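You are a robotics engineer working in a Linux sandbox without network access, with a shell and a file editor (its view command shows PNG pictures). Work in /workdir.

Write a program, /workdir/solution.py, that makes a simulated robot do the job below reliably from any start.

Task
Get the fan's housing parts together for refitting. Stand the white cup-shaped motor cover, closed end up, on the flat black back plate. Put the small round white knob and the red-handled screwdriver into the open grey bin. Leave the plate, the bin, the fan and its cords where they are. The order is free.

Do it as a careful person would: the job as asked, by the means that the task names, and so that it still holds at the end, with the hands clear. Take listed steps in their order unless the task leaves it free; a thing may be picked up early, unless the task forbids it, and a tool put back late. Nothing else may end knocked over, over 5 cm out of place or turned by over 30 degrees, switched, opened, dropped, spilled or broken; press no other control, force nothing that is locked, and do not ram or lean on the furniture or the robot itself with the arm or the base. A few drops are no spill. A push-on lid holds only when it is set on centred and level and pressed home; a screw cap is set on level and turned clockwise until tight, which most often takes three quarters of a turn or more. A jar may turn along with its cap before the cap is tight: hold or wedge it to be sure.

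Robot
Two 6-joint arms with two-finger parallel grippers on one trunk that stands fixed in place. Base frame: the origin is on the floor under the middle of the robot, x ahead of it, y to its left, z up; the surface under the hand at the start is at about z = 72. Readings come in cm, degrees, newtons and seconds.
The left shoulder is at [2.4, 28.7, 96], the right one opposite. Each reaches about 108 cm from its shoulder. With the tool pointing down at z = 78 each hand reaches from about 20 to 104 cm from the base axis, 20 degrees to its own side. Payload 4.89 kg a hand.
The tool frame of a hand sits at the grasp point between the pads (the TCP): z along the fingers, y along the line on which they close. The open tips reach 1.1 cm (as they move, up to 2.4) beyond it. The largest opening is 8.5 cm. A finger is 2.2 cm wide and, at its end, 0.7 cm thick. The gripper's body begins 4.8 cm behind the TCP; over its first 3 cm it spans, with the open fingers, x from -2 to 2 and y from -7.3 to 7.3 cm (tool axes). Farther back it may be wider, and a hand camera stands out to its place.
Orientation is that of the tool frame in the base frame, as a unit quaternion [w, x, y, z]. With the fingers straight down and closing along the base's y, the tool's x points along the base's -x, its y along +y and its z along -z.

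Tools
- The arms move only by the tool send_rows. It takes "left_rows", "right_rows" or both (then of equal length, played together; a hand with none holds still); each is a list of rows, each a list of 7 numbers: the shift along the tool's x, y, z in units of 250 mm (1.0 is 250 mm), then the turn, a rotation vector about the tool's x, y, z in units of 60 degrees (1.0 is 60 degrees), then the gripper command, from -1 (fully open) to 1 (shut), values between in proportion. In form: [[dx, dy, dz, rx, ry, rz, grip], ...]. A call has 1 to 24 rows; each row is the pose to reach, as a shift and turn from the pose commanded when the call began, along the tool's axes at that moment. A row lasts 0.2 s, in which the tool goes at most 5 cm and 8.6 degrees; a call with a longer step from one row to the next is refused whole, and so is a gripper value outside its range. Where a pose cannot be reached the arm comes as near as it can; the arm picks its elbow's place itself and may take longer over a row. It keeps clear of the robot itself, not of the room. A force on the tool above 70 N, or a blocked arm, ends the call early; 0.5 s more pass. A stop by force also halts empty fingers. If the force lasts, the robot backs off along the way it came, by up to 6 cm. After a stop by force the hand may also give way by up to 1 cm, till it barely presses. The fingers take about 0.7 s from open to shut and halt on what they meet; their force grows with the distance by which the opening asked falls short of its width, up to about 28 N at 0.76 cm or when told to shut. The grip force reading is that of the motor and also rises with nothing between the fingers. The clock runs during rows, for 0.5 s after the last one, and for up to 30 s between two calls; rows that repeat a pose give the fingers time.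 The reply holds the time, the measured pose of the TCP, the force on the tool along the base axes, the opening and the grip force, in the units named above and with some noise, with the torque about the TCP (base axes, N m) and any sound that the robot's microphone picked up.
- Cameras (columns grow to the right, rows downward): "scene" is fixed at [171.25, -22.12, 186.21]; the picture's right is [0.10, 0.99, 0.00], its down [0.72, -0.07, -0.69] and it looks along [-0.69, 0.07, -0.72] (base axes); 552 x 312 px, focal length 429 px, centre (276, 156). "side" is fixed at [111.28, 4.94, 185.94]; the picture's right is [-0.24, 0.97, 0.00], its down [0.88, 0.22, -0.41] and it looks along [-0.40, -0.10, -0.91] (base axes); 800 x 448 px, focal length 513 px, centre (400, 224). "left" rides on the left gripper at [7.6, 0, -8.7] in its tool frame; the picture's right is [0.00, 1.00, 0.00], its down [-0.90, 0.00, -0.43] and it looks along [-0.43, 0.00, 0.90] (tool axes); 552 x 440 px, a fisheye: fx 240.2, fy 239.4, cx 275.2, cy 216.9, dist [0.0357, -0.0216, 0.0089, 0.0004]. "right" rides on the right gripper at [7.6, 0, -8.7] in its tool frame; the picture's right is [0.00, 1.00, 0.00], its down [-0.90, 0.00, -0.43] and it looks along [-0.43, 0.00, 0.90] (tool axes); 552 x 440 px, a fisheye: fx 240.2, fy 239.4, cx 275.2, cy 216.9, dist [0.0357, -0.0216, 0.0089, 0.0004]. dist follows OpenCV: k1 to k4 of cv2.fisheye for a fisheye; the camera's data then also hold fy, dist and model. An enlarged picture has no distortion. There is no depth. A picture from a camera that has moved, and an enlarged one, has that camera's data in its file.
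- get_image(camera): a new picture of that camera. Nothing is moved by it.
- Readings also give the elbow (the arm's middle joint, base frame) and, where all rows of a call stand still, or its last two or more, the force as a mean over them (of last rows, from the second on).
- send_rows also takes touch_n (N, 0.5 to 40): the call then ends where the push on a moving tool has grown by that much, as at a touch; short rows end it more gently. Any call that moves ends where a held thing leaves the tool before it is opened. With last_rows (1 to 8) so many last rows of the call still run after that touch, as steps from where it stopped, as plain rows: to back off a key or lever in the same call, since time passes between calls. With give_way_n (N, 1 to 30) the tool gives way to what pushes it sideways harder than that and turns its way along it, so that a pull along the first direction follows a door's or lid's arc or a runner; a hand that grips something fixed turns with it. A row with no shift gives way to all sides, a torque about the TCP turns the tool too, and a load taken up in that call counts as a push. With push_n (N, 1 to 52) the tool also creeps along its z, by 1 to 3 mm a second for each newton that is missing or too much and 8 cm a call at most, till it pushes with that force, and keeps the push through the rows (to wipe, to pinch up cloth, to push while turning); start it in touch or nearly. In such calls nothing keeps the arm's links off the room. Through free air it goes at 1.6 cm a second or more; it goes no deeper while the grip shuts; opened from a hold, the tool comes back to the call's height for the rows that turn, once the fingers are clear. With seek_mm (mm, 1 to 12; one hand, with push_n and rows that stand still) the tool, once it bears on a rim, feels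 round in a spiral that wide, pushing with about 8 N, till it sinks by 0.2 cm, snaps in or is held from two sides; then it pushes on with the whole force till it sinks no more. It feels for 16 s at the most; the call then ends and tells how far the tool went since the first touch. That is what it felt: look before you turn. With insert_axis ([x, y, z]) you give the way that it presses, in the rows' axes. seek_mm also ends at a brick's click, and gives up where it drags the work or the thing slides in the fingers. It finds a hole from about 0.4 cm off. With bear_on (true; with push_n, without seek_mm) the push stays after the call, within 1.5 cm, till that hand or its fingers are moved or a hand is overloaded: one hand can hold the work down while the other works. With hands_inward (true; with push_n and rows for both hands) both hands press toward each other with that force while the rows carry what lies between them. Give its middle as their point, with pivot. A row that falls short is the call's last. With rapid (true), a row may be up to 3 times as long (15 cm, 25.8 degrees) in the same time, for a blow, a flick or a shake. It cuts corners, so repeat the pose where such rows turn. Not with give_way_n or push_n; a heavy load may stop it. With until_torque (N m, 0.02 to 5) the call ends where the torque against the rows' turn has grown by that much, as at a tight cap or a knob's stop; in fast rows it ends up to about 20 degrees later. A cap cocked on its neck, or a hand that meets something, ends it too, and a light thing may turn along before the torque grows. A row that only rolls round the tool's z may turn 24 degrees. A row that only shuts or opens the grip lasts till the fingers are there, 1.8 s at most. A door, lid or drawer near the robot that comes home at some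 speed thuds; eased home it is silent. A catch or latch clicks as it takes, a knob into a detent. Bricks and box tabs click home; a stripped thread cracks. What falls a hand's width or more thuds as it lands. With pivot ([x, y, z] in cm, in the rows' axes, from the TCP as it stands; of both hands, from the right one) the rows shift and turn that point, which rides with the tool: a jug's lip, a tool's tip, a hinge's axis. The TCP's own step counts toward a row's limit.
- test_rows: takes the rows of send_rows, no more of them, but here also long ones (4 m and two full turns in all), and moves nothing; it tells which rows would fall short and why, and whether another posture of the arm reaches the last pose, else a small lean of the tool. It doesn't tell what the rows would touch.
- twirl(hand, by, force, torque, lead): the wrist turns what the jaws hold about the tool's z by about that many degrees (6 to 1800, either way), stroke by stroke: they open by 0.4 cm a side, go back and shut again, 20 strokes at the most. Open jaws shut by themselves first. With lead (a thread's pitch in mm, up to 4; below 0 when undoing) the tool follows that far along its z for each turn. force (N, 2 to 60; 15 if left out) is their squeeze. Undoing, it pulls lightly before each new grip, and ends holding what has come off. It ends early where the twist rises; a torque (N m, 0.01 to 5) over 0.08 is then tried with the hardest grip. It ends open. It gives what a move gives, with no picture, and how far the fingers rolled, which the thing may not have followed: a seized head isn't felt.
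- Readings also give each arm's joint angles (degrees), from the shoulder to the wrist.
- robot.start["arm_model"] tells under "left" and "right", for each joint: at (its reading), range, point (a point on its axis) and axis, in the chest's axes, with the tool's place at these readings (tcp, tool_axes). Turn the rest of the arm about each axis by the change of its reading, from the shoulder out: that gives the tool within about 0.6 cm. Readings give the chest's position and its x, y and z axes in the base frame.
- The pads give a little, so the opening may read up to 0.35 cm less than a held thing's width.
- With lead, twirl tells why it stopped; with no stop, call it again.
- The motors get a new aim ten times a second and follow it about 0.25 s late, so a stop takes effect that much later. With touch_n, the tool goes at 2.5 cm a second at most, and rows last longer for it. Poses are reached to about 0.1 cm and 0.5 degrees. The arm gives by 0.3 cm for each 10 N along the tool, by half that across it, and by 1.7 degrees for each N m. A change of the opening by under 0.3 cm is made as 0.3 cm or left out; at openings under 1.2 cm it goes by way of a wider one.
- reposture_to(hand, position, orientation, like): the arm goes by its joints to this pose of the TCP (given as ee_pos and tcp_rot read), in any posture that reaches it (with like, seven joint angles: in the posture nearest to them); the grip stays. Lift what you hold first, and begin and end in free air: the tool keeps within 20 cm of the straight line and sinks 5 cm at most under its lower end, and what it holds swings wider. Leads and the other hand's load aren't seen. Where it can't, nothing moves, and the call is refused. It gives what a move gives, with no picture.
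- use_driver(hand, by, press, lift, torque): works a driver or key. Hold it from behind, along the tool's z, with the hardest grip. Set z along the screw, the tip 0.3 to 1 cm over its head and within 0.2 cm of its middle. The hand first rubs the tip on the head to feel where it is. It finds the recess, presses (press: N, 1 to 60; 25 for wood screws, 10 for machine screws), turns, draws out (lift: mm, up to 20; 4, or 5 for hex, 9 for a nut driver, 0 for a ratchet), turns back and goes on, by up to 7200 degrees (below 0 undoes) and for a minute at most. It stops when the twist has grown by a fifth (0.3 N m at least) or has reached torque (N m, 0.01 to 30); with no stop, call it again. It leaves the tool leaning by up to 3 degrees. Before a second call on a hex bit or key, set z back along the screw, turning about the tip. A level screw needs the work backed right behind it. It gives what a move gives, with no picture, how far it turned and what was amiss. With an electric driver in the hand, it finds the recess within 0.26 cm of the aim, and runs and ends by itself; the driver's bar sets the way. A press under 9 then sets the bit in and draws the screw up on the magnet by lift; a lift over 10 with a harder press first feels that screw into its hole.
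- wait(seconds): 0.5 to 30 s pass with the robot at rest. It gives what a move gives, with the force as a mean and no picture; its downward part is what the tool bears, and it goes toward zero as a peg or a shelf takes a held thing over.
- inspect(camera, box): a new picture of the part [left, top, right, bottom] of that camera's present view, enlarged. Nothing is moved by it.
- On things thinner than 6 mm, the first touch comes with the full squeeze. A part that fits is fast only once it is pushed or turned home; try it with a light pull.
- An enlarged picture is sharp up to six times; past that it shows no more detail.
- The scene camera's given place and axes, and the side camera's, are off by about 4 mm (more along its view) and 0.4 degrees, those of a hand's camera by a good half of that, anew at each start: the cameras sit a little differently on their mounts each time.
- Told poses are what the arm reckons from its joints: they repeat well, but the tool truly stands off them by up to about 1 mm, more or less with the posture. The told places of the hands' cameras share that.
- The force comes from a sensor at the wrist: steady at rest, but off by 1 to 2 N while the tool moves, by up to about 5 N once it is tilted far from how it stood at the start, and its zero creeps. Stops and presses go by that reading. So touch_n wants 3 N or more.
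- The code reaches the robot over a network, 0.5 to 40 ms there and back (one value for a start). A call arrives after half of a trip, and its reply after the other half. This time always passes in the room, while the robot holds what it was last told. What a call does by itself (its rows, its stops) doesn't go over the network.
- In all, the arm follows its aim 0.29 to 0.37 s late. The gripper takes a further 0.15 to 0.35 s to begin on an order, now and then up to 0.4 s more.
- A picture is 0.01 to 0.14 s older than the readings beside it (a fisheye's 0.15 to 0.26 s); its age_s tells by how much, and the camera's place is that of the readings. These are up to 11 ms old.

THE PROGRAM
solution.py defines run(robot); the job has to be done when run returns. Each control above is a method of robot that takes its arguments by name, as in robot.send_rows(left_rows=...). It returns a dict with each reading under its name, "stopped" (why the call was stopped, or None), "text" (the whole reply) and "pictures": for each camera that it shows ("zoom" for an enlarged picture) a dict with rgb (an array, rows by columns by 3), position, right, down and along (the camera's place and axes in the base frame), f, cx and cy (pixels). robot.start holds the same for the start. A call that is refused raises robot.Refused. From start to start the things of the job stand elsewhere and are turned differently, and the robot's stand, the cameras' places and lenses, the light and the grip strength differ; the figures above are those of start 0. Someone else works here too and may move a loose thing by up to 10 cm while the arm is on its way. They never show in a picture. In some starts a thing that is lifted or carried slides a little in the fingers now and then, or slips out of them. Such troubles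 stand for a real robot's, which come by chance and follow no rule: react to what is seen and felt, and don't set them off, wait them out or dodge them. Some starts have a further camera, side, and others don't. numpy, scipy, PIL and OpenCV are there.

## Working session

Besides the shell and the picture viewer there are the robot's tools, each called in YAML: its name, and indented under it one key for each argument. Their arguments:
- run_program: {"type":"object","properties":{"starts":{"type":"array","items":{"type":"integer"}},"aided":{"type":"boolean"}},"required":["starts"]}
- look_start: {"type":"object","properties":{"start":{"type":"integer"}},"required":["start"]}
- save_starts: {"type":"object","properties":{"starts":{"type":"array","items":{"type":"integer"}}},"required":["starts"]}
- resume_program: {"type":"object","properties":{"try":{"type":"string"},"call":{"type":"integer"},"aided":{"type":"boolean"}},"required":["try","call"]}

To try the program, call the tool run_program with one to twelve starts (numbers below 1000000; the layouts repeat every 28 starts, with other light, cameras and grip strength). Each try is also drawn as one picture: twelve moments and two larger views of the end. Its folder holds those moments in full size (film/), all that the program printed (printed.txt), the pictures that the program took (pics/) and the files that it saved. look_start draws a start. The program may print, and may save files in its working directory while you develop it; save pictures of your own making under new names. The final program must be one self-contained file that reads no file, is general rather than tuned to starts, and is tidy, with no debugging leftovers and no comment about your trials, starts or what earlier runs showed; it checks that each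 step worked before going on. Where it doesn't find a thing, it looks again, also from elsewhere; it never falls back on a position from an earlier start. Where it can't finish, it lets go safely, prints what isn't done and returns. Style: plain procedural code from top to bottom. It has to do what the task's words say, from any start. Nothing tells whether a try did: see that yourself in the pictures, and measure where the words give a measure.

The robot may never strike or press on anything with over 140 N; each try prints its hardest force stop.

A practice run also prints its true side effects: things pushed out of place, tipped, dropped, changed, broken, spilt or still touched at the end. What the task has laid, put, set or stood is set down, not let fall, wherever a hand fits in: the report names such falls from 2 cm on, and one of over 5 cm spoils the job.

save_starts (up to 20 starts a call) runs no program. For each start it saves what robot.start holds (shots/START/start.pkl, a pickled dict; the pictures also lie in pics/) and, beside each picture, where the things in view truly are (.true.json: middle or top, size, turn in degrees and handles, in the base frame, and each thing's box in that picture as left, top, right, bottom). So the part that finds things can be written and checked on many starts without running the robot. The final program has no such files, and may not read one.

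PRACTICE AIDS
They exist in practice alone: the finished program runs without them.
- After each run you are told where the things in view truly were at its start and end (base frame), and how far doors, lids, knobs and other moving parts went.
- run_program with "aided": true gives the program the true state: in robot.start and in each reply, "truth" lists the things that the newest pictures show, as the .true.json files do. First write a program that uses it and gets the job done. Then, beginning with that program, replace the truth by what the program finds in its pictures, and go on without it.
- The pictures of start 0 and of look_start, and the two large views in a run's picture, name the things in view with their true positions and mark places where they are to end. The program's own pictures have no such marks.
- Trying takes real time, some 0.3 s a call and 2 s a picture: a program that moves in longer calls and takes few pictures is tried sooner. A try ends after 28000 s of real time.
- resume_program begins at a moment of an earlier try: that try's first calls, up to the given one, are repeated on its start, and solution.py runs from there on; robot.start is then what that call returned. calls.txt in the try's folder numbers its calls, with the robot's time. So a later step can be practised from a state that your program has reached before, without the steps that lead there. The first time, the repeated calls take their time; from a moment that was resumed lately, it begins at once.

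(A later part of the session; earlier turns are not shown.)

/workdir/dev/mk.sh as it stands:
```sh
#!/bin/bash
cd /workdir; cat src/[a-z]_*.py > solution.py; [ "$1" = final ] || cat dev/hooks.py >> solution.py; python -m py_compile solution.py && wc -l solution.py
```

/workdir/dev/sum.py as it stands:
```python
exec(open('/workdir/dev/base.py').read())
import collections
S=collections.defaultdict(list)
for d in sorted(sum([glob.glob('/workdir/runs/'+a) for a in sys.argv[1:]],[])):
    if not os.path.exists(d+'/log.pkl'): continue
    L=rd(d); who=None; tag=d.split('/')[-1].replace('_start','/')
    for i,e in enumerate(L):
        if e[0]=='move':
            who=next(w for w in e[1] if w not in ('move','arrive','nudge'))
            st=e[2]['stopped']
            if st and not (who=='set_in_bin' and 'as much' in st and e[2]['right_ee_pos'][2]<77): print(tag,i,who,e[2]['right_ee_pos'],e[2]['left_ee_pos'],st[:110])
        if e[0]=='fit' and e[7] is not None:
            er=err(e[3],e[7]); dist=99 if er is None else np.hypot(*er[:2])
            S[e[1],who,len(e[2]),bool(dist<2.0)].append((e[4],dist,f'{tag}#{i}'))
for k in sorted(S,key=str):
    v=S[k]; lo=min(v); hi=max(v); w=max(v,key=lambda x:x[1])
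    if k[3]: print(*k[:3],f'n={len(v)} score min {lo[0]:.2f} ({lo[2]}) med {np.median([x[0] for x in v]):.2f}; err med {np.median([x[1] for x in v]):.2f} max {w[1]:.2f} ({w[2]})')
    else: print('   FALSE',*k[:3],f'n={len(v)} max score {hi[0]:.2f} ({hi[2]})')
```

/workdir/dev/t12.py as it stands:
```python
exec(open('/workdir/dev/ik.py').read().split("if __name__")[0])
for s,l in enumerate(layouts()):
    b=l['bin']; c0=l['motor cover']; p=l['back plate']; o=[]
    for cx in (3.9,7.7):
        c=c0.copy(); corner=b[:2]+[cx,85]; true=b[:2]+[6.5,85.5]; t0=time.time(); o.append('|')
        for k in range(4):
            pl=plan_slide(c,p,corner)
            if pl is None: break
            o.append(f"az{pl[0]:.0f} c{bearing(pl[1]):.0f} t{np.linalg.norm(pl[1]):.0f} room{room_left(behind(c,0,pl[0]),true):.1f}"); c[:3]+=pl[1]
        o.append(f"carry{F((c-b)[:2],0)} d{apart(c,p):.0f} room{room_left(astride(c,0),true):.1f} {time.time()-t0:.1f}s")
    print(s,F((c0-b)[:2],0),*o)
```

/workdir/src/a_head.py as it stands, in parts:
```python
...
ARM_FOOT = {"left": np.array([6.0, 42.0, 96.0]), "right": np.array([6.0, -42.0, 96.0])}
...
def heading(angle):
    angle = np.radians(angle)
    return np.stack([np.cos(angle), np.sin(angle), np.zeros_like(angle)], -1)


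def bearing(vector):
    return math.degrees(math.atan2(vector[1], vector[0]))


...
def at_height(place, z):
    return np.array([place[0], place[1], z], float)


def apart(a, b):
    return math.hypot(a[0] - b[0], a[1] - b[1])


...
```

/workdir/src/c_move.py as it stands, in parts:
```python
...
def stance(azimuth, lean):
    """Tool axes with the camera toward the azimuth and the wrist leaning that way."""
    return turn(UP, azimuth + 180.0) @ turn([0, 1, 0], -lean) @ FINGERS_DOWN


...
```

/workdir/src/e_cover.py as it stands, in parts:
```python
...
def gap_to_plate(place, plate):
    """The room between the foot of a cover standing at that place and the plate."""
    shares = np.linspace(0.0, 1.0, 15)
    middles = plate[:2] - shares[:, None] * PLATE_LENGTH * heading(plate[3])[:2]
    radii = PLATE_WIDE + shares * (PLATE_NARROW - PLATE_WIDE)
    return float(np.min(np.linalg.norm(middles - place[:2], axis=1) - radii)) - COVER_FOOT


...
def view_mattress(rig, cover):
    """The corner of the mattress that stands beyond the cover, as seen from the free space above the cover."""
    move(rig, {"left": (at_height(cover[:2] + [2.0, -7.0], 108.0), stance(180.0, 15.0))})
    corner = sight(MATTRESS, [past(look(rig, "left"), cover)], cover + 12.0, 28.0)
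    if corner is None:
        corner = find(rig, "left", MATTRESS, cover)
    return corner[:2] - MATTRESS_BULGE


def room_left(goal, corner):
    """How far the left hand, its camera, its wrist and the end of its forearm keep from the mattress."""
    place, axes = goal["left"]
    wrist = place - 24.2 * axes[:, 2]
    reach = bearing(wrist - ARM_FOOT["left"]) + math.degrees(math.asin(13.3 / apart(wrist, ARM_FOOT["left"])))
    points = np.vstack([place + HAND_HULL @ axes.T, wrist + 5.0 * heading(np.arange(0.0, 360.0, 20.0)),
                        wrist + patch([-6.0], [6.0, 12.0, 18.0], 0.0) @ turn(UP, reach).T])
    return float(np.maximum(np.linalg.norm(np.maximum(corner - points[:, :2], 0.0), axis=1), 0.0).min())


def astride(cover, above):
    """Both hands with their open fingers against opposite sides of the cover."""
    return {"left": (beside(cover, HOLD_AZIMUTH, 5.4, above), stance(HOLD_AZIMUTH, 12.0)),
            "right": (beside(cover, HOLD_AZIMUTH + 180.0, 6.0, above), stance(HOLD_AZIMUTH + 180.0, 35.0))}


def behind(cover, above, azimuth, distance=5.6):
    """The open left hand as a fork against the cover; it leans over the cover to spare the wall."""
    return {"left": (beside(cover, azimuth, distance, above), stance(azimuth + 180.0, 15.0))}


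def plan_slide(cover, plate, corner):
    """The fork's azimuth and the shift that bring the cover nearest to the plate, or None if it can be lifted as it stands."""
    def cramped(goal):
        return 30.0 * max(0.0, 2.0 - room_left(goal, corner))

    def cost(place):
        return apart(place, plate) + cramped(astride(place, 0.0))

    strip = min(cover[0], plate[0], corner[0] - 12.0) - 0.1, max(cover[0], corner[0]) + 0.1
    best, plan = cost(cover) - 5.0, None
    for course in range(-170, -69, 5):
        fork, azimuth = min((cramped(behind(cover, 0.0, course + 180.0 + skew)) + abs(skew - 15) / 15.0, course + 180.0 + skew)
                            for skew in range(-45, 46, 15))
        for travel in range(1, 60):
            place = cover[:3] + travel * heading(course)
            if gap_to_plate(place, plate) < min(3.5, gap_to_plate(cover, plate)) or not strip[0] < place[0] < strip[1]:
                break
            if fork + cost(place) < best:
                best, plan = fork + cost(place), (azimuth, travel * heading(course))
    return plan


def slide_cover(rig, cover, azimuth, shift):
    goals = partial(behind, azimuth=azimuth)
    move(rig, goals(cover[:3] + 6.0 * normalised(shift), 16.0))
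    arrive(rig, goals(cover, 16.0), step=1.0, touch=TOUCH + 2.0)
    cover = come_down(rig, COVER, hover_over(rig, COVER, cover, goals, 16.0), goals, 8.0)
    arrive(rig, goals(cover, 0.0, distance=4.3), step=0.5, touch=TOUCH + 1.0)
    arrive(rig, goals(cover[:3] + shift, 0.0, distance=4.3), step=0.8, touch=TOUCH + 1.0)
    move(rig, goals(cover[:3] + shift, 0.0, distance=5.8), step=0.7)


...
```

View /workdir/dev/t.png

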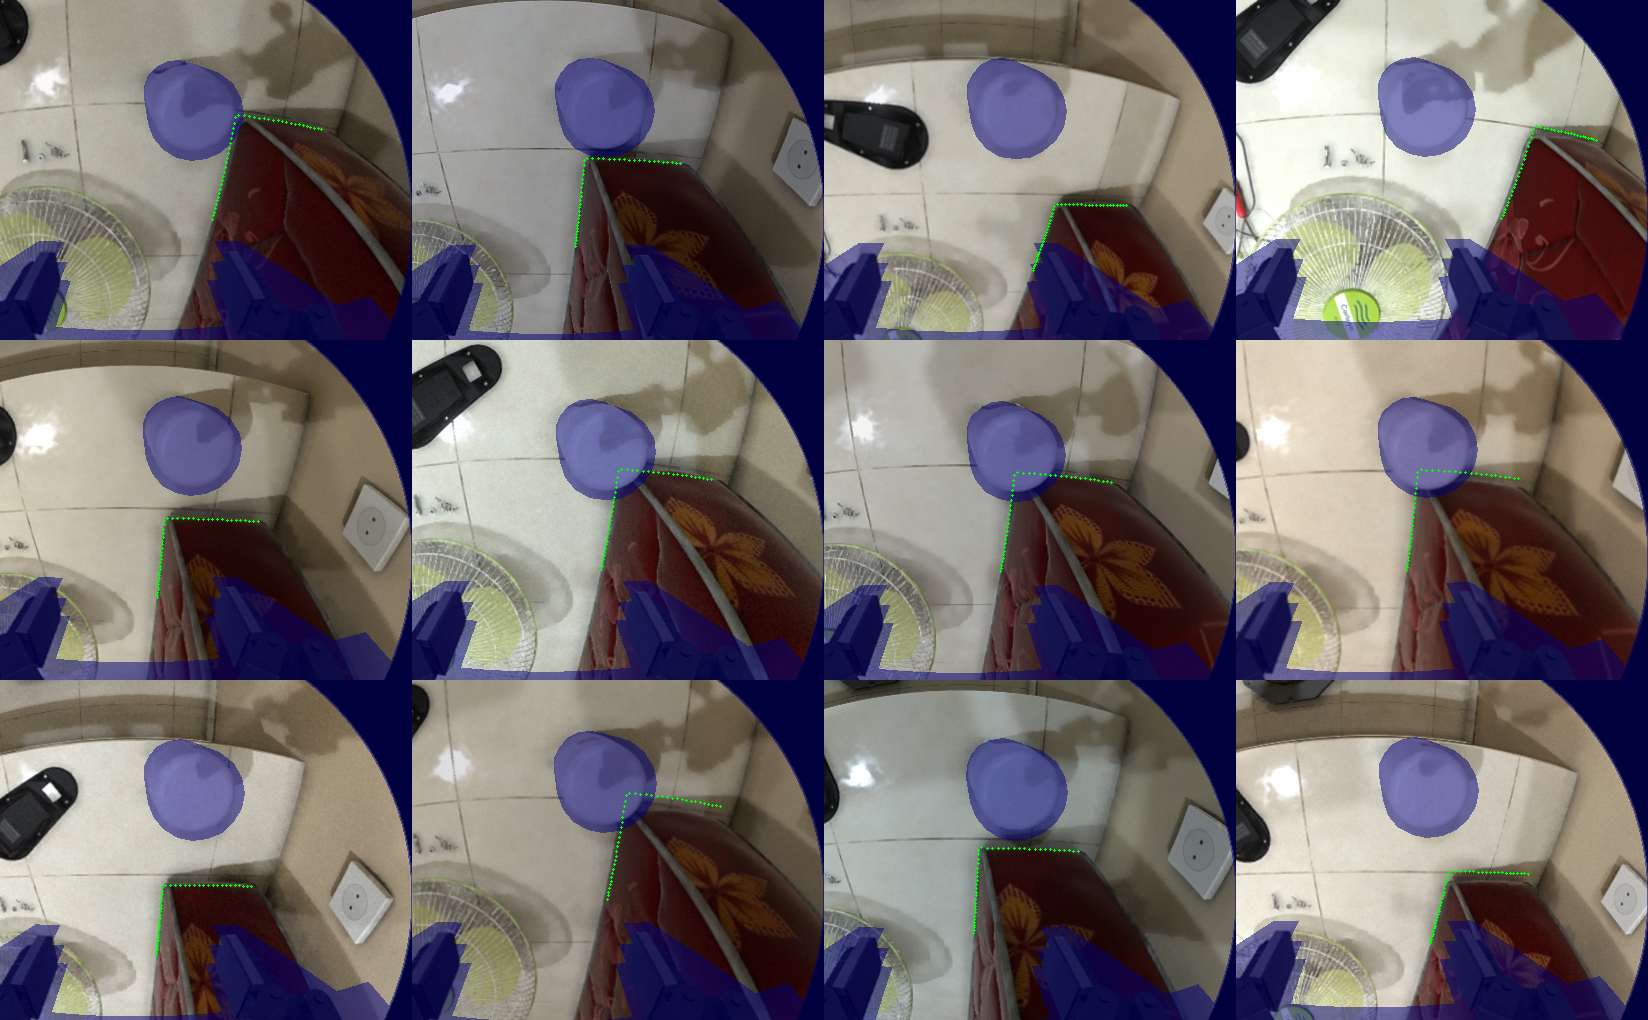

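```bash
cd /workdir; python - <<'EOF'
def sub(f,a,b):
    s=open(f).read(); assert s.count(a)==1,(f,a,s.count(a)); open(f,'w').write(s.replace(a,b))
f='src/e_cover.py'
sub(f,'(at_height(cover[:2] + [2.0, -7.0], 108.0), stance(180.0, 15.0))','(at_height(cover[:2] - [0.0, 2.0], 104.0), stance(180.0, 25.0))')
sub(f,'''    return float(np.maximum(np.linalg.norm(np.maximum(corner - points[:, :2], 0.0), axis=1), 0.0).min())
''','''    outside = corner - points[:, :2]
    return float(np.min(np.linalg.norm(np.maximum(outside, 0.0), axis=1) + np.minimum(outside.max(1), 0.0)))
''')
sub(f,'''        return apart(place, plate) + cramped(astride(place, 0.0))
''','''        out_of_reach = 30.0 * max(0.0, apart(place, ARM_FOOT["right"]) - 103.0)
        return apart(place, plate) + 0.5 * apart(place, cover) + cramped(astride(place, 0.0)) + out_of_reach
''')
sub(f,'''max(cover[0], corner[0]) + 0.1
    best, plan = cost(cover) - 5.0, None''','''max(cover[0] + 4.0, plate[0])
    best, plan = cost(cover) - 2.0, None''')
EOF
sed -i 's/for cx in (3.9,7.7)/for cx in (4.0,6.4)/; s/corner=b\[:2\]+\[cx,85\]/corner=b[:2]+[cx,84.5]/' dev/t12.py; python dev/t12.py
```

```text
0 [-4 73] | az110 c-85 t6 room7.0 carry[-4 67] d17 room5.0 0.1s | az120 c-75 t6 room8.1 carry[-3 67] d17 room4.0 0.0s
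1 [1 74] | az60 c-135 t15 room6.1 carry[-9 64] d19 room11.9 0.1s | az60 c-135 t15 room6.1 carry[-9 64] d19 room11.9 0.1s
2 [-8 86] | az105 c-90 t19 room8.5 carry[-8 67] d17 room9.8 0.0s | az105 c-90 t19 room8.5 carry[-8 67] d17 room9.8 0.0s
3 [2 78] | az-35 c-170 t9 room2.9 az115 c-80 t17 room9.0 carry[-4 60] d24 room11.0 0.1s | az140 c-85 t26 room2.1 carry[4 52] d18 room8.2 0.1s
4 [-6 88] | az100 c-95 t20 room5.3 carry[-7 68] d17 room8.5 0.1s | az115 c-80 t20 room6.5 carry[-2 68] d17 room3.4 0.0s
5 [-9 63] | az95 c-100 t7 room17.5 carry[-10 56] d17 room17.2 0.1s | az95 c-100 t7 room17.5 carry[-10 56] d17 room17.2 0.0s
6 [3 63] | az105 c-90 t6 room10.5 carry[3 57] d17 room9.1 0.1s | az105 c-90 t6 room10.5 carry[3 57] d17 room9.1 0.0s
7 [-4 75] | az95 c-100 t18 room5.4 carry[-7 57] d29 room14.7 0.1s | az95 c-100 t18 room5.4 carry[-7 57] d29 room14.7 0.1s
8 [-6 87] | az105 c-90 t25 room6.3 carry[-6 62] d17 room10.6 0.1s | az105 c-90 t25 room6.3 carry[-6 62] d17 room10.6 0.0s
9 [-14 75] | az115 c-80 t20 room15.9 carry[-11 55] d17 room18.4 0.0s | az115 c-80 t20 room15.9 carry[-11 55] d17 room18.4 0.0s
10 [6 73] | az80 c-115 t18 room6.3 carry[-2 57] d17 room12.2 0.1s | az80 c-115 t18 room6.3 carry[-2 57] d17 room12.2 0.1s
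11 [-9 79] | az105 c-90 t15 room8.9 carry[-9 64] d23 room10.9 0.0s | az105 c-90 t15 room8.9 carry[-9 64] d23 room10.9 0.0s
12 [-9 65] | carry[-9 65] d21 room10.7 0.0s | carry[-9 65] d21 room10.7 0.0s
13 [-4 84] | az115 c-95 t36 room4.7 carry[-7 48] d18 room15.5 0.1s | az95 c-100 t36 room3.2 carry[-10 49] d17 room18.0 0.1s
14 [2 72] | az110 c-85 t21 room5.3 carry[4 51] d18 room7.5 0.1s | az110 c-85 t21 room5.3 carry[4 51] d18 room7.5 0.1s
15 [-14 70] | az120 c-75 t5 room18.3 carry[-13 65] d17 room14.4 0.0s | az120 c-75 t5 room18.3 carry[-13 65] d17 room14.4 0.0s
16 [4 64] | az95 c-100 t19 room8.1 carry[0 45] d19 room12.9 0.1s | az95 c-100 t19 room8.1 carry[0 45] d19 room12.9 0.1s
17 [-6 84] | az105 c-90 t20 room6.6 carry[-6 64] d17 room9.5 0.1s | az105 c-90 t20 room6.6 carry[-6 64] d17 room9.5 0.0s
18 [-5 78] | az120 c-75 t13 room6.3 carry[-1 66] d27 room4.2 0.0s | az120 c-75 t13 room6.3 carry[-1 66] d27 room4.2 0.0s
19 [3 59] | az95 c-100 t12 room10.1 carry[1 47] d18 room10.8 0.1s | az95 c-100 t12 room10.1 carry[1 47] d18 room10.8 0.1s
20 [-6 74] | az100 c-95 t14 room7.5 carry[-7 61] d18 room12.2 0.1s | az100 c-95 t14 room7.5 carry[-7 61] d18 room12.2 0.0s
21 [3 79] | az70 c-155 t11 room1.7 carry[-7 74] d28 room7.0 0.1s | az145 c-80 t14 room1.7 az125 c-70 t1 room9.4 carry[5 64] d19 room4.5 0.1s
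22 [-1 73] | az75 c-120 t16 room7.2 carry[-9 59] d17 room14.3 0.1s | az75 c-120 t16 room7.2 carry[-9 59] d17 room14.3 0.1s
23 [2 81] | az140 c-85 t35 room1.6 carry[5 46] d17 room12.0 0.1s | az130 c-95 t32 room1.0 carry[-1 49] d18 room14.8 0.1s
24 [-2 71] | az70 c-125 t5 room9.6 carry[-5 67] d29 room6.1 0.1s | az115 c-80 t5 room7.0 carry[-1 66] d28 room3.6 0.0s
25 [3 70] | az110 c-85 t23 room7.5 carry[5 47] d21 room9.7 0.2s | az110 c-85 t23 room7.5 carry[5 47] d21 room9.7 0.2s
26 [0 83] | az130 c-80 t20 room1.9 carry[4 63] d29 room5.6 0.1s | az125 c-85 t19 room1.8 carry[2 64] d29 room5.2 0.1s
27 [-14 86] | az125 c-70 t8 room15.1 carry[-11 78] d28 room9.1 0.0s | az125 c-70 t8 room15.1 carry[-11 78] d28 room9.1 0.0s
```

```bash
cd /workdir; python - <<'EOF'
def sub(f,a,b):
    s=open(f).read(); assert s.count(a)==1,(f,a,s.count(a)); open(f,'w').write(s.replace(a,b))
f='src/e_cover.py'
s=open(f).read()
a=s.index('def plan_slide'); b=s.index('def slide_cover')
s=s[:a]+'''def plan_slide(cover, plate, corner):
    """The fork's azimuth and the shift that bring the cover near the plate, or None if it can be lifted as it stands."""
    def fork_cost(way, azimuth):
        room = min(room_left(behind(cover[:3] + travel * way, 0.0, azimuth), corner) for travel in (0.0, 4.0, 8.0))
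        return 30.0 * max(0.0, 2.5 - room) + abs(bearing(way) % 360.0 - 165.0 - azimuth) / 15.0

    def lift_cost(place, margin):
        cramped = max(0.0, 2.0 + margin - room_left(astride(place, 0.0), corner))
        out_of_reach = max(0.0, apart(place, ARM_FOOT["right"]) + margin - 104.0)
        return apart(place, plate) + 0.5 * apart(place, cover) + 30.0 * (cramped + out_of_reach)

    nearest_x, furthest_x = min(cover[0] - 0.1, plate[0], corner[0] - 12.0), max(cover[0] + 4.0, plate[0])
    least_gap = min(3.5, gap_to_plate(cover, plate))
    best, plan = lift_cost(cover, 0.0) - 2.0, None
    for course in range(190, 291, 5):
        way = heading(course)
        fork, azimuth = min((fork_cost(way, azimuth), azimuth) for azimuth in range(course - 225, course - 134, 15))
        for travel in range(1, 60):
            place = cover[:3] + travel * way
            if gap_to_plate(place, plate) < least_gap or not nearest_x < place[0] < furthest_x:
                break
            if (cost := fork + lift_cost(place, 1.5)) < best:
                best, plan = cost, (azimuth, travel * way)
    return plan


'''+s[b:]
open(f,'w').write(s)
sub(f,'wrist + 5.0 * heading','wrist + 4.0 * heading')
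EOF
python dev/t12.py; dev/mk.sh
```

```text
0 [-4 73] | az95 c-100 t7 room6.6 carry[-5 66] d17 room7.0 0.1s | az120 c-75 t6 room8.1 carry[-3 67] d17 room4.0 0.1s
1 [1 74] | az60 c-135 t15 room6.1 carry[-9 64] d19 room11.9 0.1s | az60 c-135 t15 room6.1 carry[-9 64] d19 room11.9 0.1s
2 [-8 86] | az105 c-90 t19 room8.5 carry[-8 67] d17 room9.8 0.1s | az105 c-90 t19 room8.5 carry[-8 67] d17 room9.8 0.1s
3 [2 78] | az75 c-90 t23 room2.1 carry[2 55] d20 room10.0 0.1s | az145 c-80 t23 room2.7 carry[6 55] d22 room6.2 0.1s
4 [-6 88] | az100 c-95 t20 room5.3 carry[-7 68] d17 room8.5 0.1s | az110 c-85 t19 room6.1 carry[-4 69] d17 room5.0 0.1s
5 [-9 63] | az95 c-100 t7 room17.5 carry[-10 56] d17 room17.2 0.1s | az95 c-100 t7 room17.5 carry[-10 56] d17 room17.2 0.1s
6 [3 63] | az105 c-90 t6 room10.5 carry[3 57] d17 room9.1 0.1s | az105 c-90 t6 room10.5 carry[3 57] d17 room9.1 0.1s
7 [-4 75] | az95 c-100 t18 room5.4 carry[-7 57] d29 room14.7 0.1s | az95 c-100 t18 room5.4 carry[-7 57] d29 room14.7 0.1s
8 [-6 87] | az105 c-90 t25 room6.3 carry[-6 62] d17 room10.6 0.1s | az105 c-90 t25 room6.3 carry[-6 62] d17 room10.6 0.1s
9 [-14 75] | az115 c-80 t20 room15.9 carry[-11 55] d17 room18.4 0.1s | az115 c-80 t20 room15.9 carry[-11 55] d17 room18.4 0.1s
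10 [6 73] | az80 c-115 t18 room6.3 carry[-2 57] d17 room12.2 0.1s | az80 c-115 t18 room6.3 carry[-2 57] d17 room12.2 0.1s
11 [-9 79] | az105 c-90 t15 room8.9 carry[-9 64] d23 room10.9 0.1s | az105 c-90 t15 room8.9 carry[-9 64] d23 room10.9 0.1s
12 [-9 65] | carry[-9 65] d21 room10.7 0.0s | carry[-9 65] d21 room10.7 0.0s
13 [-4 84] | az125 c-100 t36 room5.7 carry[-10 49] d17 room18.0 0.1s | az95 c-100 t36 room3.2 carry[-10 49] d17 room18.0 0.1s
14 [2 72] | az110 c-85 t21 room5.3 carry[4 51] d18 room7.5 0.1s | az110 c-85 t21 room5.3 carry[4 51] d18 room7.5 0.1s
15 [-14 70] | az120 c-75 t5 room18.3 carry[-13 65] d17 room14.4 0.1s | az120 c-75 t5 room18.3 carry[-13 65] d17 room14.4 0.1s
16 [4 64] | az95 c-100 t19 room8.1 carry[0 45] d19 room12.9 0.1s | az95 c-100 t19 room8.1 carry[0 45] d19 room12.9 0.1s
17 [-6 84] | az105 c-90 t20 room6.6 carry[-7 64] d17 room9.5 0.1s | az105 c-90 t20 room6.6 carry[-7 64] d17 room9.5 0.1s
18 [-5 78] | az105 c-90 t11 room5.5 carry[-5 67] d28 room6.2 0.1s | az115 c-80 t12 room6.0 carry[-3 67] d27 room4.6 0.1s
19 [3 59] | az95 c-100 t12 room10.1 carry[1 47] d18 room10.8 0.1s | az95 c-100 t12 room10.1 carry[1 47] d18 room10.8 0.1s
20 [-6 74] | az100 c-95 t14 room7.5 carry[-7 61] d18 room12.2 0.1s | az100 c-95 t14 room7.5 carry[-7 61] d18 room12.2 0.1s
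21 [3 79] | az70 c-155 t11 room1.7 carry[-7 74] d28 room7.0 0.1s | az150 c-75 t15 room2.4 az125 c-70 t4 room8.2 carry[8 60] d17 room5.7 0.1s
22 [-1 73] | az75 c-120 t16 room7.2 carry[-9 59] d17 room14.3 0.1s | az75 c-120 t16 room7.2 carry[-9 59] d17 room14.3 0.1s
23 [2 81] | az140 c-85 t35 room2.2 carry[5 46] d17 room12.0 0.1s | az140 c-85 t35 room2.2 carry[5 46] d17 room12.0 0.1s
24 [-2 71] | az65 c-130 t5 room10.2 carry[-5 67] d29 room6.4 0.1s | carry[-2 71] d33 room2.9 0.0s
25 [3 70] | az110 c-85 t23 room7.5 carry[5 47] d21 room9.7 0.1s | az110 c-85 t23 room7.5 carry[5 47] d21 room9.7 0.1s
26 [0 83] | az135 c-90 t19 room2.8 carry[0 64] d29 room5.4 0.1s | az130 c-95 t19 room2.4 carry[-2 64] d29 room5.9 0.1s
27 [-14 86] | az125 c-70 t8 room15.2 carry[-11 78] d28 room9.1 0.1s | az125 c-70 t8 room15.2 carry[-11 78] d28 room9.1 0.1s
901 solution.py
```

run_program:
  starts: [51,54,21,3,4,8,10,13,27,7]
  aided: true

```text
start 51: the program ran to its end; ended at 401 s after 190 calls; force stops 0; side effects: speed knob on the floor; picture: runs/020_start51/film.png
truly, at the start (base frame, cm): motor cover middle [58.8, 51.6, 79.3], turned -79.0 degrees; back plate middle [48.3, 5.1, 72.4], turned 58.0 degrees; speed knob middle [47.1, -13.1, 73.7], turned 33.0 degrees; parts bin middle [57.4, -30.1, 78.7], turned -89.0 degrees; cross-head screwdriver middle [87.5, -9.4, 73.3], turned 93.0 degrees; front guard middle [94.3, 17.9, 93.0], turned 18.0 degrees
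truly, at the end (base frame, cm): motor cover middle [53.8, 1.4, 79.8], turned -80.0 degrees; back plate middle [48.4, 5.1, 72.4], turned 58.0 degrees; speed knob middle [4.7, -28.1, 1.6], turned -13.0 degrees; parts bin middle [57.5, -30.0, 78.6], turned -89.0 degrees; cross-head screwdriver middle [57.8, -32.2, 73.9], turned 72.0 degrees
truly, parts that move: fan base turns from -8 (shut) to 25 (open) degrees: 0 at the start, 0 to 0 on the way, 0 at the end; fan rotor turns from 0 (shut) to 360 (open) degrees: 0 at the start, 0 to 0 on the way, 0 at the end; swivel neck turns from -40 (shut) to 40 (open) degrees: -24.6 at the start, -24.6 to -24.6 on the way, -24.6 at the end
knob: stopped in row 4 (right hand): the held thing left the tool; the commanded pose is now the measured one
knob: the knob is nowhere in sight
knob: the knob is nowhere in sight
knob: the knob is nowhere in sight
knob: the knob is nowhere in sight
knob: the knob is nowhere in sight
Not done: knob

start 54: the program ran to its end; ended at 284 s after 147 calls; force stops 0; side effects: none; picture: runs/020_start54/film.png
truly, at the start (base frame, cm): motor cover middle [72.5, 53.2, 79.3], turned -111.0 degrees; back plate middle [72.0, 11.0, 72.4], turned 0.0 degrees; speed knob middle [68.6, -10.4, 73.7], turned 153.0 degrees; parts bin middle [72.4, -30.1, 78.7], turned -89.0 degrees; cross-head screwdriver middle [102.5, -9.4, 73.3], turned 93.0 degrees
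truly, at the end (base frame, cm): motor cover middle [71.9, 4.6, 79.8], turned -115.0 degrees; back plate middle [72.0, 11.0, 72.4], turned 0.0 degrees; speed knob middle [71.3, -26.8, 74.6], turned 25.0 degrees; parts bin middle [72.5, -30.1, 78.6], turned -89.0 degrees; cross-head screwdriver middle [72.6, -32.4, 73.9], turned 72.0 degrees
truly, parts that move: fan base turns from -8 (shut) to 25 (open) degrees: 0 at the start, 0 to 0 on the way, 0 at the end; fan rotor turns from 0 (shut) to 360 (open) degrees: 0 at the start, 0 to 0 on the way, 0 at the end; swivel neck turns from -40 (shut) to 40 (open) degrees: -24.6 at the start, -24.6 to -24.6 on the way, -24.6 at the end
knob: the knob is not in the fingers
Done.

start 21: the program ran to its end; ended at 254 s after 132 calls; force stops 0; side effects: none; picture: runs/020_start21/film.png
truly, at the start (base frame, cm): motor cover middle [75.0, 48.9, 79.3], turned -81.0 degrees; back plate middle [67.0, 22.3, 72.4], turned 25.0 degrees; speed knob middle [68.4, -11.9, 73.7], turned 130.0 degrees; parts bin middle [72.4, -30.1, 78.7], turned -89.0 degrees; cross-head screwdriver middle [102.5, -9.4, 73.3], turned 93.0 degrees; pivot bolt middle [88.3, 13.9, 72.5], turned -93.0 degrees
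truly, at the end (base frame, cm): motor cover middle [69.4, 16.5, 79.8], turned -82.0 degrees; back plate middle [67.0, 22.3, 72.4], turned 25.0 degrees; speed knob middle [69.8, -26.3, 74.3], turned 127.0 degrees; parts bin middle [72.3, -29.8, 78.6], turned -89.0 degrees; cross-head screwdriver middle [72.6, -32.1, 74.0], turned 72.0 degrees
truly, parts that move: fan rotor turns from 0 (shut) to 360 (open) degrees: 0 at the start, 0 to 0 on the way, 0 at the end; fan base turns from -8 (shut) to 25 (open) degrees: 0 at the start, 0 to 0 on the way, 0 at the end; swivel neck turns from -40 (shut) to 40 (open) degrees: -24.6 at the start, -24.6 to -24.6 on the way, -24.6 at the end
Done.

start 3: the program ran to its end; ended at 231 s after 123 calls; force stops 0; side effects: none; picture: runs/020_start3/film.png
truly, at the start (base frame, cm): motor cover middle [59.0, 43.3, 79.3], turned 30.0 degrees; back plate middle [50.8, 5.6, 72.4], turned 34.0 degrees; speed knob middle [53.6, -22.6, 73.7], turned -173.0 degrees; parts bin middle [57.4, -35.1, 78.7], turned -89.0 degrees; cross-head screwdriver middle [87.5, -14.4, 73.3], turned 93.0 degrees; front guard middle [94.3, 12.9, 93.0], turned 18.0 degrees; pivot bolt middle [73.3, 8.9, 72.5], turned -93.0 degrees; pivot nut middle [75.0, 12.1, 72.3], turned -70.0 degrees; swing cord toggle middle [81.1, -20.0, 72.5], turned -98.0 degrees; fan rotor middle [96.5, 12.8, 89.9], turned to 0.0 degrees (shut 0.0, open 360.0); mains cord middle [85.0, -17.8, 73.1]
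truly, at the end (base frame, cm): motor cover middle [54.0, 0.2, 79.8], turned 23.0 degrees; back plate middle [50.8, 5.6, 72.4], turned 34.0 degrees; speed knob middle [56.0, -31.9, 74.3], turned -179.0 degrees; parts bin middle [57.3, -34.8, 78.6], turned -89.0 degrees; cross-head screwdriver middle [57.5, -37.2, 74.0], turned 72.0 degrees
truly, parts that move: fan rotor turns from 0 (shut) to 360 (open) degrees: 0 at the start, 0 to 0 on the way, 0 at the end; fan base turns from -8 (shut) to 25 (open) degrees: 0 at the start, 0 to 0 on the way, 0 at the end; swivel neck turns from -40 (shut) to 40 (open) degrees: -24.6 at the start, -24.6 to -24.6 on the way, -24.6 at the end
Done.

start 4: the program ran to its end; ended at 269 s after 131 calls; force stops 0; side effects: none; picture: runs/020_start4/film.png
truly, at the start (base frame, cm): motor cover middle [51.8, 43.2, 79.3], turned -91.0 degrees; back plate middle [47.6, 6.2, 72.4], turned 96.0 degrees; speed knob middle [41.9, -27.6, 73.7], turned -21.0 degrees; parts bin middle [57.4, -45.1, 78.7], turned -89.0 degrees; cross-head screwdriver middle [87.5, -24.4, 73.3], turned 93.0 degrees; front guard middle [94.3, 2.9, 93.0], turned 18.0 degrees; pivot bolt middle [73.3, -1.1, 72.5], turned -93.0 degrees; fan rotor middle [96.5, 2.8, 89.9], turned to 0.0 degrees (shut 0.0, open 360.0)
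truly, at the end (base frame, cm): motor cover middle [53.6, 6.8, 79.8], turned -97.0 degrees; back plate middle [47.6, 6.2, 72.4], turned 96.0 degrees; speed knob middle [56.0, -42.0, 74.5], turned -28.0 degrees; parts bin middle [57.3, -44.8, 78.6], turned -89.0 degrees; cross-head screwdriver middle [57.5, -47.1, 74.0], turned 72.0 degrees
truly, parts that move: fan rotor turns from 0 (shut) to 360 (open) degrees: 0 at the start, 0 to 0 on the way, 0 at the end; fan base turns from -8 (shut) to 25 (open) degrees: 0 at the start, 0 to 0 on the way, 0 at the end; swivel neck turns from -40 (shut) to 40 (open) degrees: -24.6 at the start, -24.6 to -24.6 on the way, -24.6 at the end
motor cover: the motor cover is not where it was
Done.

start 8: the program ran to its end; ended at 245 s after 123 calls; force stops 0; side effects: none; picture: runs/020_start8/film.png
truly, at the start (base frame, cm): motor cover middle [56.2, 51.9, 79.3], turned -66.0 degrees; back plate middle [52.8, 5.0, 72.4], turned 139.0 degrees; speed knob middle [53.1, -16.3, 73.7], turned -153.0 degrees; parts bin middle [62.4, -35.1, 78.7], turned -89.0 degrees; cross-head screwdriver middle [92.5, -14.4, 73.3], turned 93.0 degrees
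truly, at the end (base frame, cm): motor cover middle [56.8, 9.4, 79.8], turned -64.0 degrees; back plate middle [52.8, 5.0, 72.4], turned 139.0 degrees; speed knob middle [60.4, -31.2, 74.3], turned -135.0 degrees; parts bin middle [62.4, -34.8, 78.6], turned -89.0 degrees; cross-head screwdriver middle [62.7, -37.1, 74.0], turned 71.0 degrees
truly, parts that move: fan rotor turns from 0 (shut) to 360 (open) degrees: 0 at the start, 0 to 0 on the way, 0 at the end; fan base turns from -8 (shut) to 25 (open) degrees: 0 at the start, 0 to 0 on the way, 0 at the end; swivel neck turns from -40 (shut) to 40 (open) degrees: -24.6 at the start, -24.6 to -24.6 on the way, -24.6 at the end
Done.

start 10: the program ran to its end; ended at 244 s after 122 calls; force stops 0; side effects: none; picture: runs/020_start10/film.png
truly, at the start (base frame, cm): motor cover middle [57.9, 33.3, 79.3], turned -67.0 degrees; back plate middle [45.8, -4.2, 72.4], turned -163.0 degrees; speed knob middle [52.7, -25.1, 73.7], turned -107.0 degrees; parts bin middle [52.4, -40.1, 78.7], turned -89.0 degrees; cross-head screwdriver middle [82.5, -19.4, 73.3], turned 93.0 degrees; front guard middle [89.3, 7.9, 93.0], turned 18.0 degrees; pivot nut middle [70.0, 7.1, 72.3], turned -70.0 degrees; pivot bolt middle [68.3, 3.9, 72.5], turned -93.0 degrees; fan rotor middle [91.5, 7.8, 89.9], turned to 0.0 degrees (shut 0.0, open 360.0); swing cord toggle middle [76.1, -25.0, 72.5], turned -98.0 degrees; mains cord middle [80.0, -22.8, 73.1]
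truly, at the end (base frame, cm): motor cover middle [44.0, 1.4, 79.8], turned -67.0 degrees; back plate middle [45.8, -4.2, 72.4], turned -163.0 degrees; speed knob middle [51.4, -37.2, 74.7], turned -106.0 degrees; parts bin middle [52.6, -40.1, 78.6], turned -89.0 degrees; cross-head screwdriver middle [52.8, -42.2, 73.9], turned 72.0 degrees
truly, parts that move: fan rotor turns from 0 (shut) to 360 (open) degrees: 0 at the start, 0 to 0 on the way, 0 at the end; clamp screw turns from 0 (shut) to 1440 (open) degrees: 720 at the start, 720 to 720 on the way, 720 at the end; fan base turns from -8 (shut) to 25 (open) degrees: 0 at the start, 0 to 0 on the way, 0 at the end; swivel neck turns from -40 (shut) to 40 (open) degrees: -24.6 at the start, -24.6 to -24.6 on the way, -24.6 at the end
Done.

start 13: the program ran to its end; ended at 283 s after 137 calls; force stops 0; side effects: none; picture: runs/020_start13/film.png
truly, at the start (base frame, cm): motor cover middle [68.6, 39.6, 79.3], turned -33.0 degrees; back plate middle [64.6, -12.7, 72.4], turned -92.0 degrees; speed knob middle [67.8, -28.5, 73.7], turned -162.0 degrees; parts bin middle [72.4, -45.1, 78.7], turned -89.0 degrees; cross-head screwdriver middle [102.5, -24.4, 73.3], turned 93.0 degrees
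truly, at the end (base frame, cm): motor cover middle [58.4, -12.4, 79.8], turned -39.0 degrees; back plate middle [64.6, -12.7, 72.4], turned -92.0 degrees; speed knob middle [71.2, -41.8, 74.5], turned -51.0 degrees; parts bin middle [72.3, -44.8, 78.6], turned -89.0 degrees; cross-head screwdriver middle [72.5, -47.2, 74.0], turned 72.0 degrees
truly, parts that move: fan base turns from -8 (shut) to 25 (open) degrees: 0 at the start, 0 to 0 on the way, 0 at the end; fan rotor turns from 0 (shut) to 360 (open) degrees: 0 at the start, 0 to 0 on the way, 0 at the end; swivel neck turns from -40 (shut) to 40 (open) degrees: -24.6 at the start, -24.6 to -24.6 on the way, -24.6 at the end
knob: the knob is not where it was
Done.

start 27: the program ran to its end; ended at 259 s after 135 calls; force stops 0; side effects: none; picture: runs/020_start27/film.png
truly, at the start (base frame, cm): motor cover middle [58.4, 46.2, 79.3], turned -3.0 degrees; back plate middle [65.4, 17.2, 72.4], turned 33.0 degrees; speed knob middle [58.7, -26.7, 73.7], turned 76.0 degrees; parts bin middle [72.4, -40.1, 78.7], turned -89.0 degrees; cross-head screwdriver middle [102.5, -19.4, 73.3], turned 93.0 degrees
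truly, at the end (base frame, cm): motor cover middle [68.6, 11.7, 79.8], turned 2.0 degrees; back plate middle [65.4, 17.2, 72.4], turned 33.0 degrees; speed knob middle [70.3, -36.8, 74.5], turned 70.0 degrees; parts bin middle [72.5, -40.1, 78.6], turned -89.0 degrees; cross-head screwdriver middle [72.6, -42.4, 73.9], turned 72.0 degrees
truly, parts that move: fan rotor turns from 0 (shut) to 360 (open) degrees: 0 at the start, 0 to 0 on the way, 0 at the end; fan base turns from -8 (shut) to 25 (open) degrees: 0 at the start, 0 to 0 on the way, 0 at the end; swivel neck turns from -40 (shut) to 40 (open) degrees: -24.6 at the start, -24.6 to -24.6 on the way, -24.6 at the end
motor cover: the motor cover is not where it was
Done.

start 7: the program ran to its end; ended at 244 s after 125 calls; force stops 0; side effects: none; picture: runs/020_start7/film.png
truly, at the start (base frame, cm): motor cover middle [58.4, 40.1, 79.3], turned -149.0 degrees; back plate middle [50.9, 0.1, 72.4], turned -12.0 degrees; speed knob middle [48.8, -21.7, 73.7], turned 147.0 degrees; parts bin middle [62.4, -35.1, 78.7], turned -89.0 degrees; cross-head screwdriver middle [92.5, -14.4, 73.3], turned 93.0 degrees
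truly, at the end (base frame, cm): motor cover middle [49.4, -6.5, 79.8], turned -146.0 degrees; back plate middle [50.9, 0.1, 72.4], turned -12.0 degrees; speed knob middle [61.3, -32.1, 74.7], turned 131.0 degrees; parts bin middle [62.5, -35.0, 78.6], turned -89.0 degrees; cross-head screwdriver middle [62.7, -37.1, 73.9], turned 72.0 degrees
truly, parts that move: fan base turns from -8 (shut) to 25 (open) degrees: 0 at the start, 0 to 0 on the way, 0 at the end; fan rotor turns from 0 (shut) to 360 (open) degrees: 0 at the start, 0 to 0 on the way, 0 at the end; swivel neck turns from -40 (shut) to 40 (open) degrees: -24.6 at the start, -24.6 to -24.6 on the way, -24.6 at the end
Done.
```

```bash
cd /workdir; python dev/sum.py '020*'; grep -n "" runs/020_start51/trace.txt | sed -n '30,62p'; cat runs/020_start51/calls.txt | sed -n '36,56p' | cut -c1-260
```

```text
020/51 59 set_in_bin [51.85, -21.08, 91.08] [48.02, 30.01, 112.0] stopped in row 4 (right hand): the held thing left the tool; the commanded pose is now the measured one
back plate find 1 n=10 score min 0.80 (020/4#79) med 0.83; err med 0.26 max 0.51 (020/7#79)
back plate view_plate 1 n=32 score min 0.63 (020/13#174) med 0.83; err med 0.16 max 0.39 (020/7#111)
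bin find 1 n=11 score min 0.43 (020/13#3) med 0.63; err med 0.26 max 1.29 (020/3#3)
bin set_in_bin 1 n=19 score min 0.43 (020/4#26) med 0.53; err med 0.26 max 0.55 (020/4#26)
bin view_bin 2 n=46 score min 0.51 (020/8#71) med 0.57; err med 0.15 max 0.32 (020/54#64)
knob come_down 1 n=12 score min 0.61 (020/10#53) med 0.66; err med 0.13 max 0.36 (020/13#56)
   FALSE knob find 1 n=25 max score 0.45 (020/51#116)
knob find 1 n=12 score min 0.74 (020/13#50) med 0.81; err med 0.39 max 0.90 (020/54#47)
knob hover_over 1 n=12 score min 0.58 (020/13#53) med 0.69; err med 0.10 max 0.21 (020/54#50)
   FALSE knob view_bin 2 n=16 max score 0.36 (020/4#44)
knob view_bin 2 n=10 score min 0.52 (020/3#72) med 0.67; err med 0.18 max 0.34 (020/27#72)
motor cover come_down 1 n=12 score min 0.53 (020/4#94) med 0.68; err med 0.26 max 0.35 (020/27#110)
motor cover come_down 2 n=10 score min 0.50 (020/51#218) med 0.60; err med 0.11 max 0.33 (020/51#218)
   FALSE motor cover find 1 n=1 max score 0.29 (020/13#167)
motor cover find 1 n=44 score min 0.40 (020/54#178) med 0.57; err med 0.38 max 1.92 (020/54#178)
motor cover hover_over 1 n=12 score min 0.61 (020/8#91) med 0.72; err med 0.27 max 0.37 (020/4#91)
motor cover hover_over 2 n=10 score min 0.49 (020/51#214) med 0.58; err med 0.18 max 0.31 (020/51#214)
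   FALSE motor cover view_plate 1 n=1 max score 0.18 (020/13#102)
motor cover view_plate 1 n=31 score min 0.39 (020/54#184) med 0.59; err med 0.25 max 0.70 (020/13#173)
screwdriver come_down 1 n=10 score min 0.57 (020/10#18) med 0.61; err med 0.06 max 0.15 (020/54#18)
screwdriver find 1 n=10 score min 0.74 (020/8#12) med 0.75; err med 0.34 max 0.72 (020/27#12)
screwdriver hover_over 1 n=10 score min 0.62 (020/10#15) med 0.68; err med 0.15 max 0.21 (020/51#15)
   FALSE screwdriver view_bin 2 n=10 max score 0.00 (020/8#9)
screwdriver view_bin 2 n=10 score min 0.54 (020/10#38) med 0.60; err med 0.16 max 0.29 (020/27#38)
30:      see#37 bin [57.4 -29.8 72.3 0.9 2.7] score 0.56 err [-0.06 -0.15 -0.05 -0.12 -0.25] 3.6s
31:      see#38 screwdriver [52.9 -30.8 74.2 342.0 0.0] score 0.60 err [-0.16 -0.10 -0.05 0.00 0.00] 0.7s
32:61.9 bring_to_bin/view_bin R[65.4 -29.7 99.0] F[0.5 -0.2 0.0] w8.52 
33:63.8 bring_to_bin/view_bin R[49.4 -29.9 101.0] F[0.6 0.3 0.7] w8.52 
34:      see#43 bin [57.4 -29.8 72.3 0.9 2.9] score 0.56 err [-0.08 -0.14 -0.05 -0.12 -0.05] 3.4s
35:      see#44 knob [58.1 -28.2 68.8 -49.8 46.3] score 0.30 err [11.01 -15.06 -5.80 -49.80 46.35] 3.3s
36:68.6 bring_to_bin/find R[52.1 -25.9 112.0] F[0.2 0.4 0.3] w8.52 
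37:      see#47 knob [47.0 -12.8 72.8 -8.2 0.0] score 0.76 err [-0.15 0.31 -1.75 -8.25 0.00] 7.6s
38:75.2 pick_up/hover_over R[47.0 -12.7 91.1] F[-0.1 -0.3 0.0] w8.52 
39:      see#50 knob [47.0 -13.0 74.7 2.5 0.0] score 0.72 err [-0.15 0.06 0.05 2.55 0.00] 1.4s
40:80.2 come_down/arrive R[47.0 -13.0 82.2] F[0.4 -0.3 0.6] w8.52 
41:      see#53 knob [47.0 -13.0 74.7 12.1 0.0] score 0.76 err [-0.11 0.10 0.05 12.15 0.00] 1.4s
42:83.8 come_down/arrive R[47.0 -13.0 76.2] F[0.1 -0.4 1.2] w8.52 
43:85.2 pick_up/come_down R[47.0 -13.0 75.2] F[0.1 0.4 0.5] w8.52 
44:87.0 pick_up/set_opening R[47.0 -13.0 75.2] F[-0.2 0.3 0.6] w6.16 
45:88.9 pick_up/arrive R[47.0 -13.0 79.2] F[0.5 0.0 -0.2] w6.16 
46:90.7 pick_up/arrive R[46.9 -13.0 91.2] F[-0.1 -0.2 0.3] w6.16 
47:91.8 set_in_bin/arrive R[51.9 -21.1 91.1] F[0.2 0.8 0.9] w3.32 stopped in row 4 (right hand): the held thing left the tool; the commanded pose is now the measured one
48:93.7 back_out/rise R[50.7 -21.3 103.0] F[0.5 0.3 -0.6] w2.56 
49:95.3 back_out/arrive R[47.0 -13.0 103.2] F[0.6 -0.2 0.2] w2.56 
50:103.8 bring_to_bin/back_out R[47.0 -13.0 83.7] F[0.0 0.6 0.0] w2.56 
51:108.1 bring_to_bin/back_out R[47.0 -13.0 74.9] F[0.3 -0.2 0.3] w2.52 
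52:109.9 let_go/set_opening R[47.0 -13.0 74.9] F[-0.1 0.0 -0.1] w3.84 
53:112.4 back_out/rise R[46.9 -12.3 94.0] F[0.3 0.1 -0.2] w3.84 
54:115.8 bring_to_bin/view_bin R[65.5 -29.7 99.0] F[0.3 -0.1 0.1] w8.52 
55:117.7 bring_to_bin/view_bin R[49.5 -29.9 101.0] F[-0.3 0.5 -0.5] w8.52 
56:      see#70 bin [57.4 -29.8 72.3 0.9 2.8] score 0.57 err [-0.08 -0.16 -0.05 -0.12 -0.20] 5.7s
57:      see#71 knob [57.9 -28.3 67.9 153.3 37.9] score 0.28 err [53.80 -0.14 65.58 -124.83 -3.05] 2.4s
58:122.2 bring_to_bin/find R[52.0 -26.0 112.0] F[0.4 -0.1 -0.1] w8.52 
59:      see#74 knob [42.7 -24.8 72.8 -8.2 0.0] score 0.41 err [38.62 3.35 70.57 73.62 -41.00] 5.3s
60:127.3 bring_to_bin/find R[52.0 -40.0 110.1] F[0.0 0.3 -0.3] w8.52 
61:      see#77 knob [48.9 -21.1 74.7 -9.9 0.0] score 0.35 err [44.76 7.05 72.37 71.97 -41.00] 5.7s
62:133.7 bring_to_bin/find R[50.2 -10.0 109.9] F[0.1 0.2 -0.1] w8.52 
36 68.7 s get_image
37 75.2 s send_rows
38 75.2 s get_image
39 80.2 s send_rows
40 80.2 s get_image
41 83.8 s send_rows
42 85.2 s send_rows
43 87.0 s send_rows
44 88.9 s send_rows
45 90.7 s send_rows
46 91.8 s send_rows
47 93.7 s send_rows
48 95.3 s send_rows
49 103.8 s send_rows
50 108.1 s send_rows
51 109.9 s send_rows
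52 112.4 s send_rows
53 115.8 s send_rows
54 115.8 s get_image
55 117.7 s send_rows
56 117.7 s get_image
```

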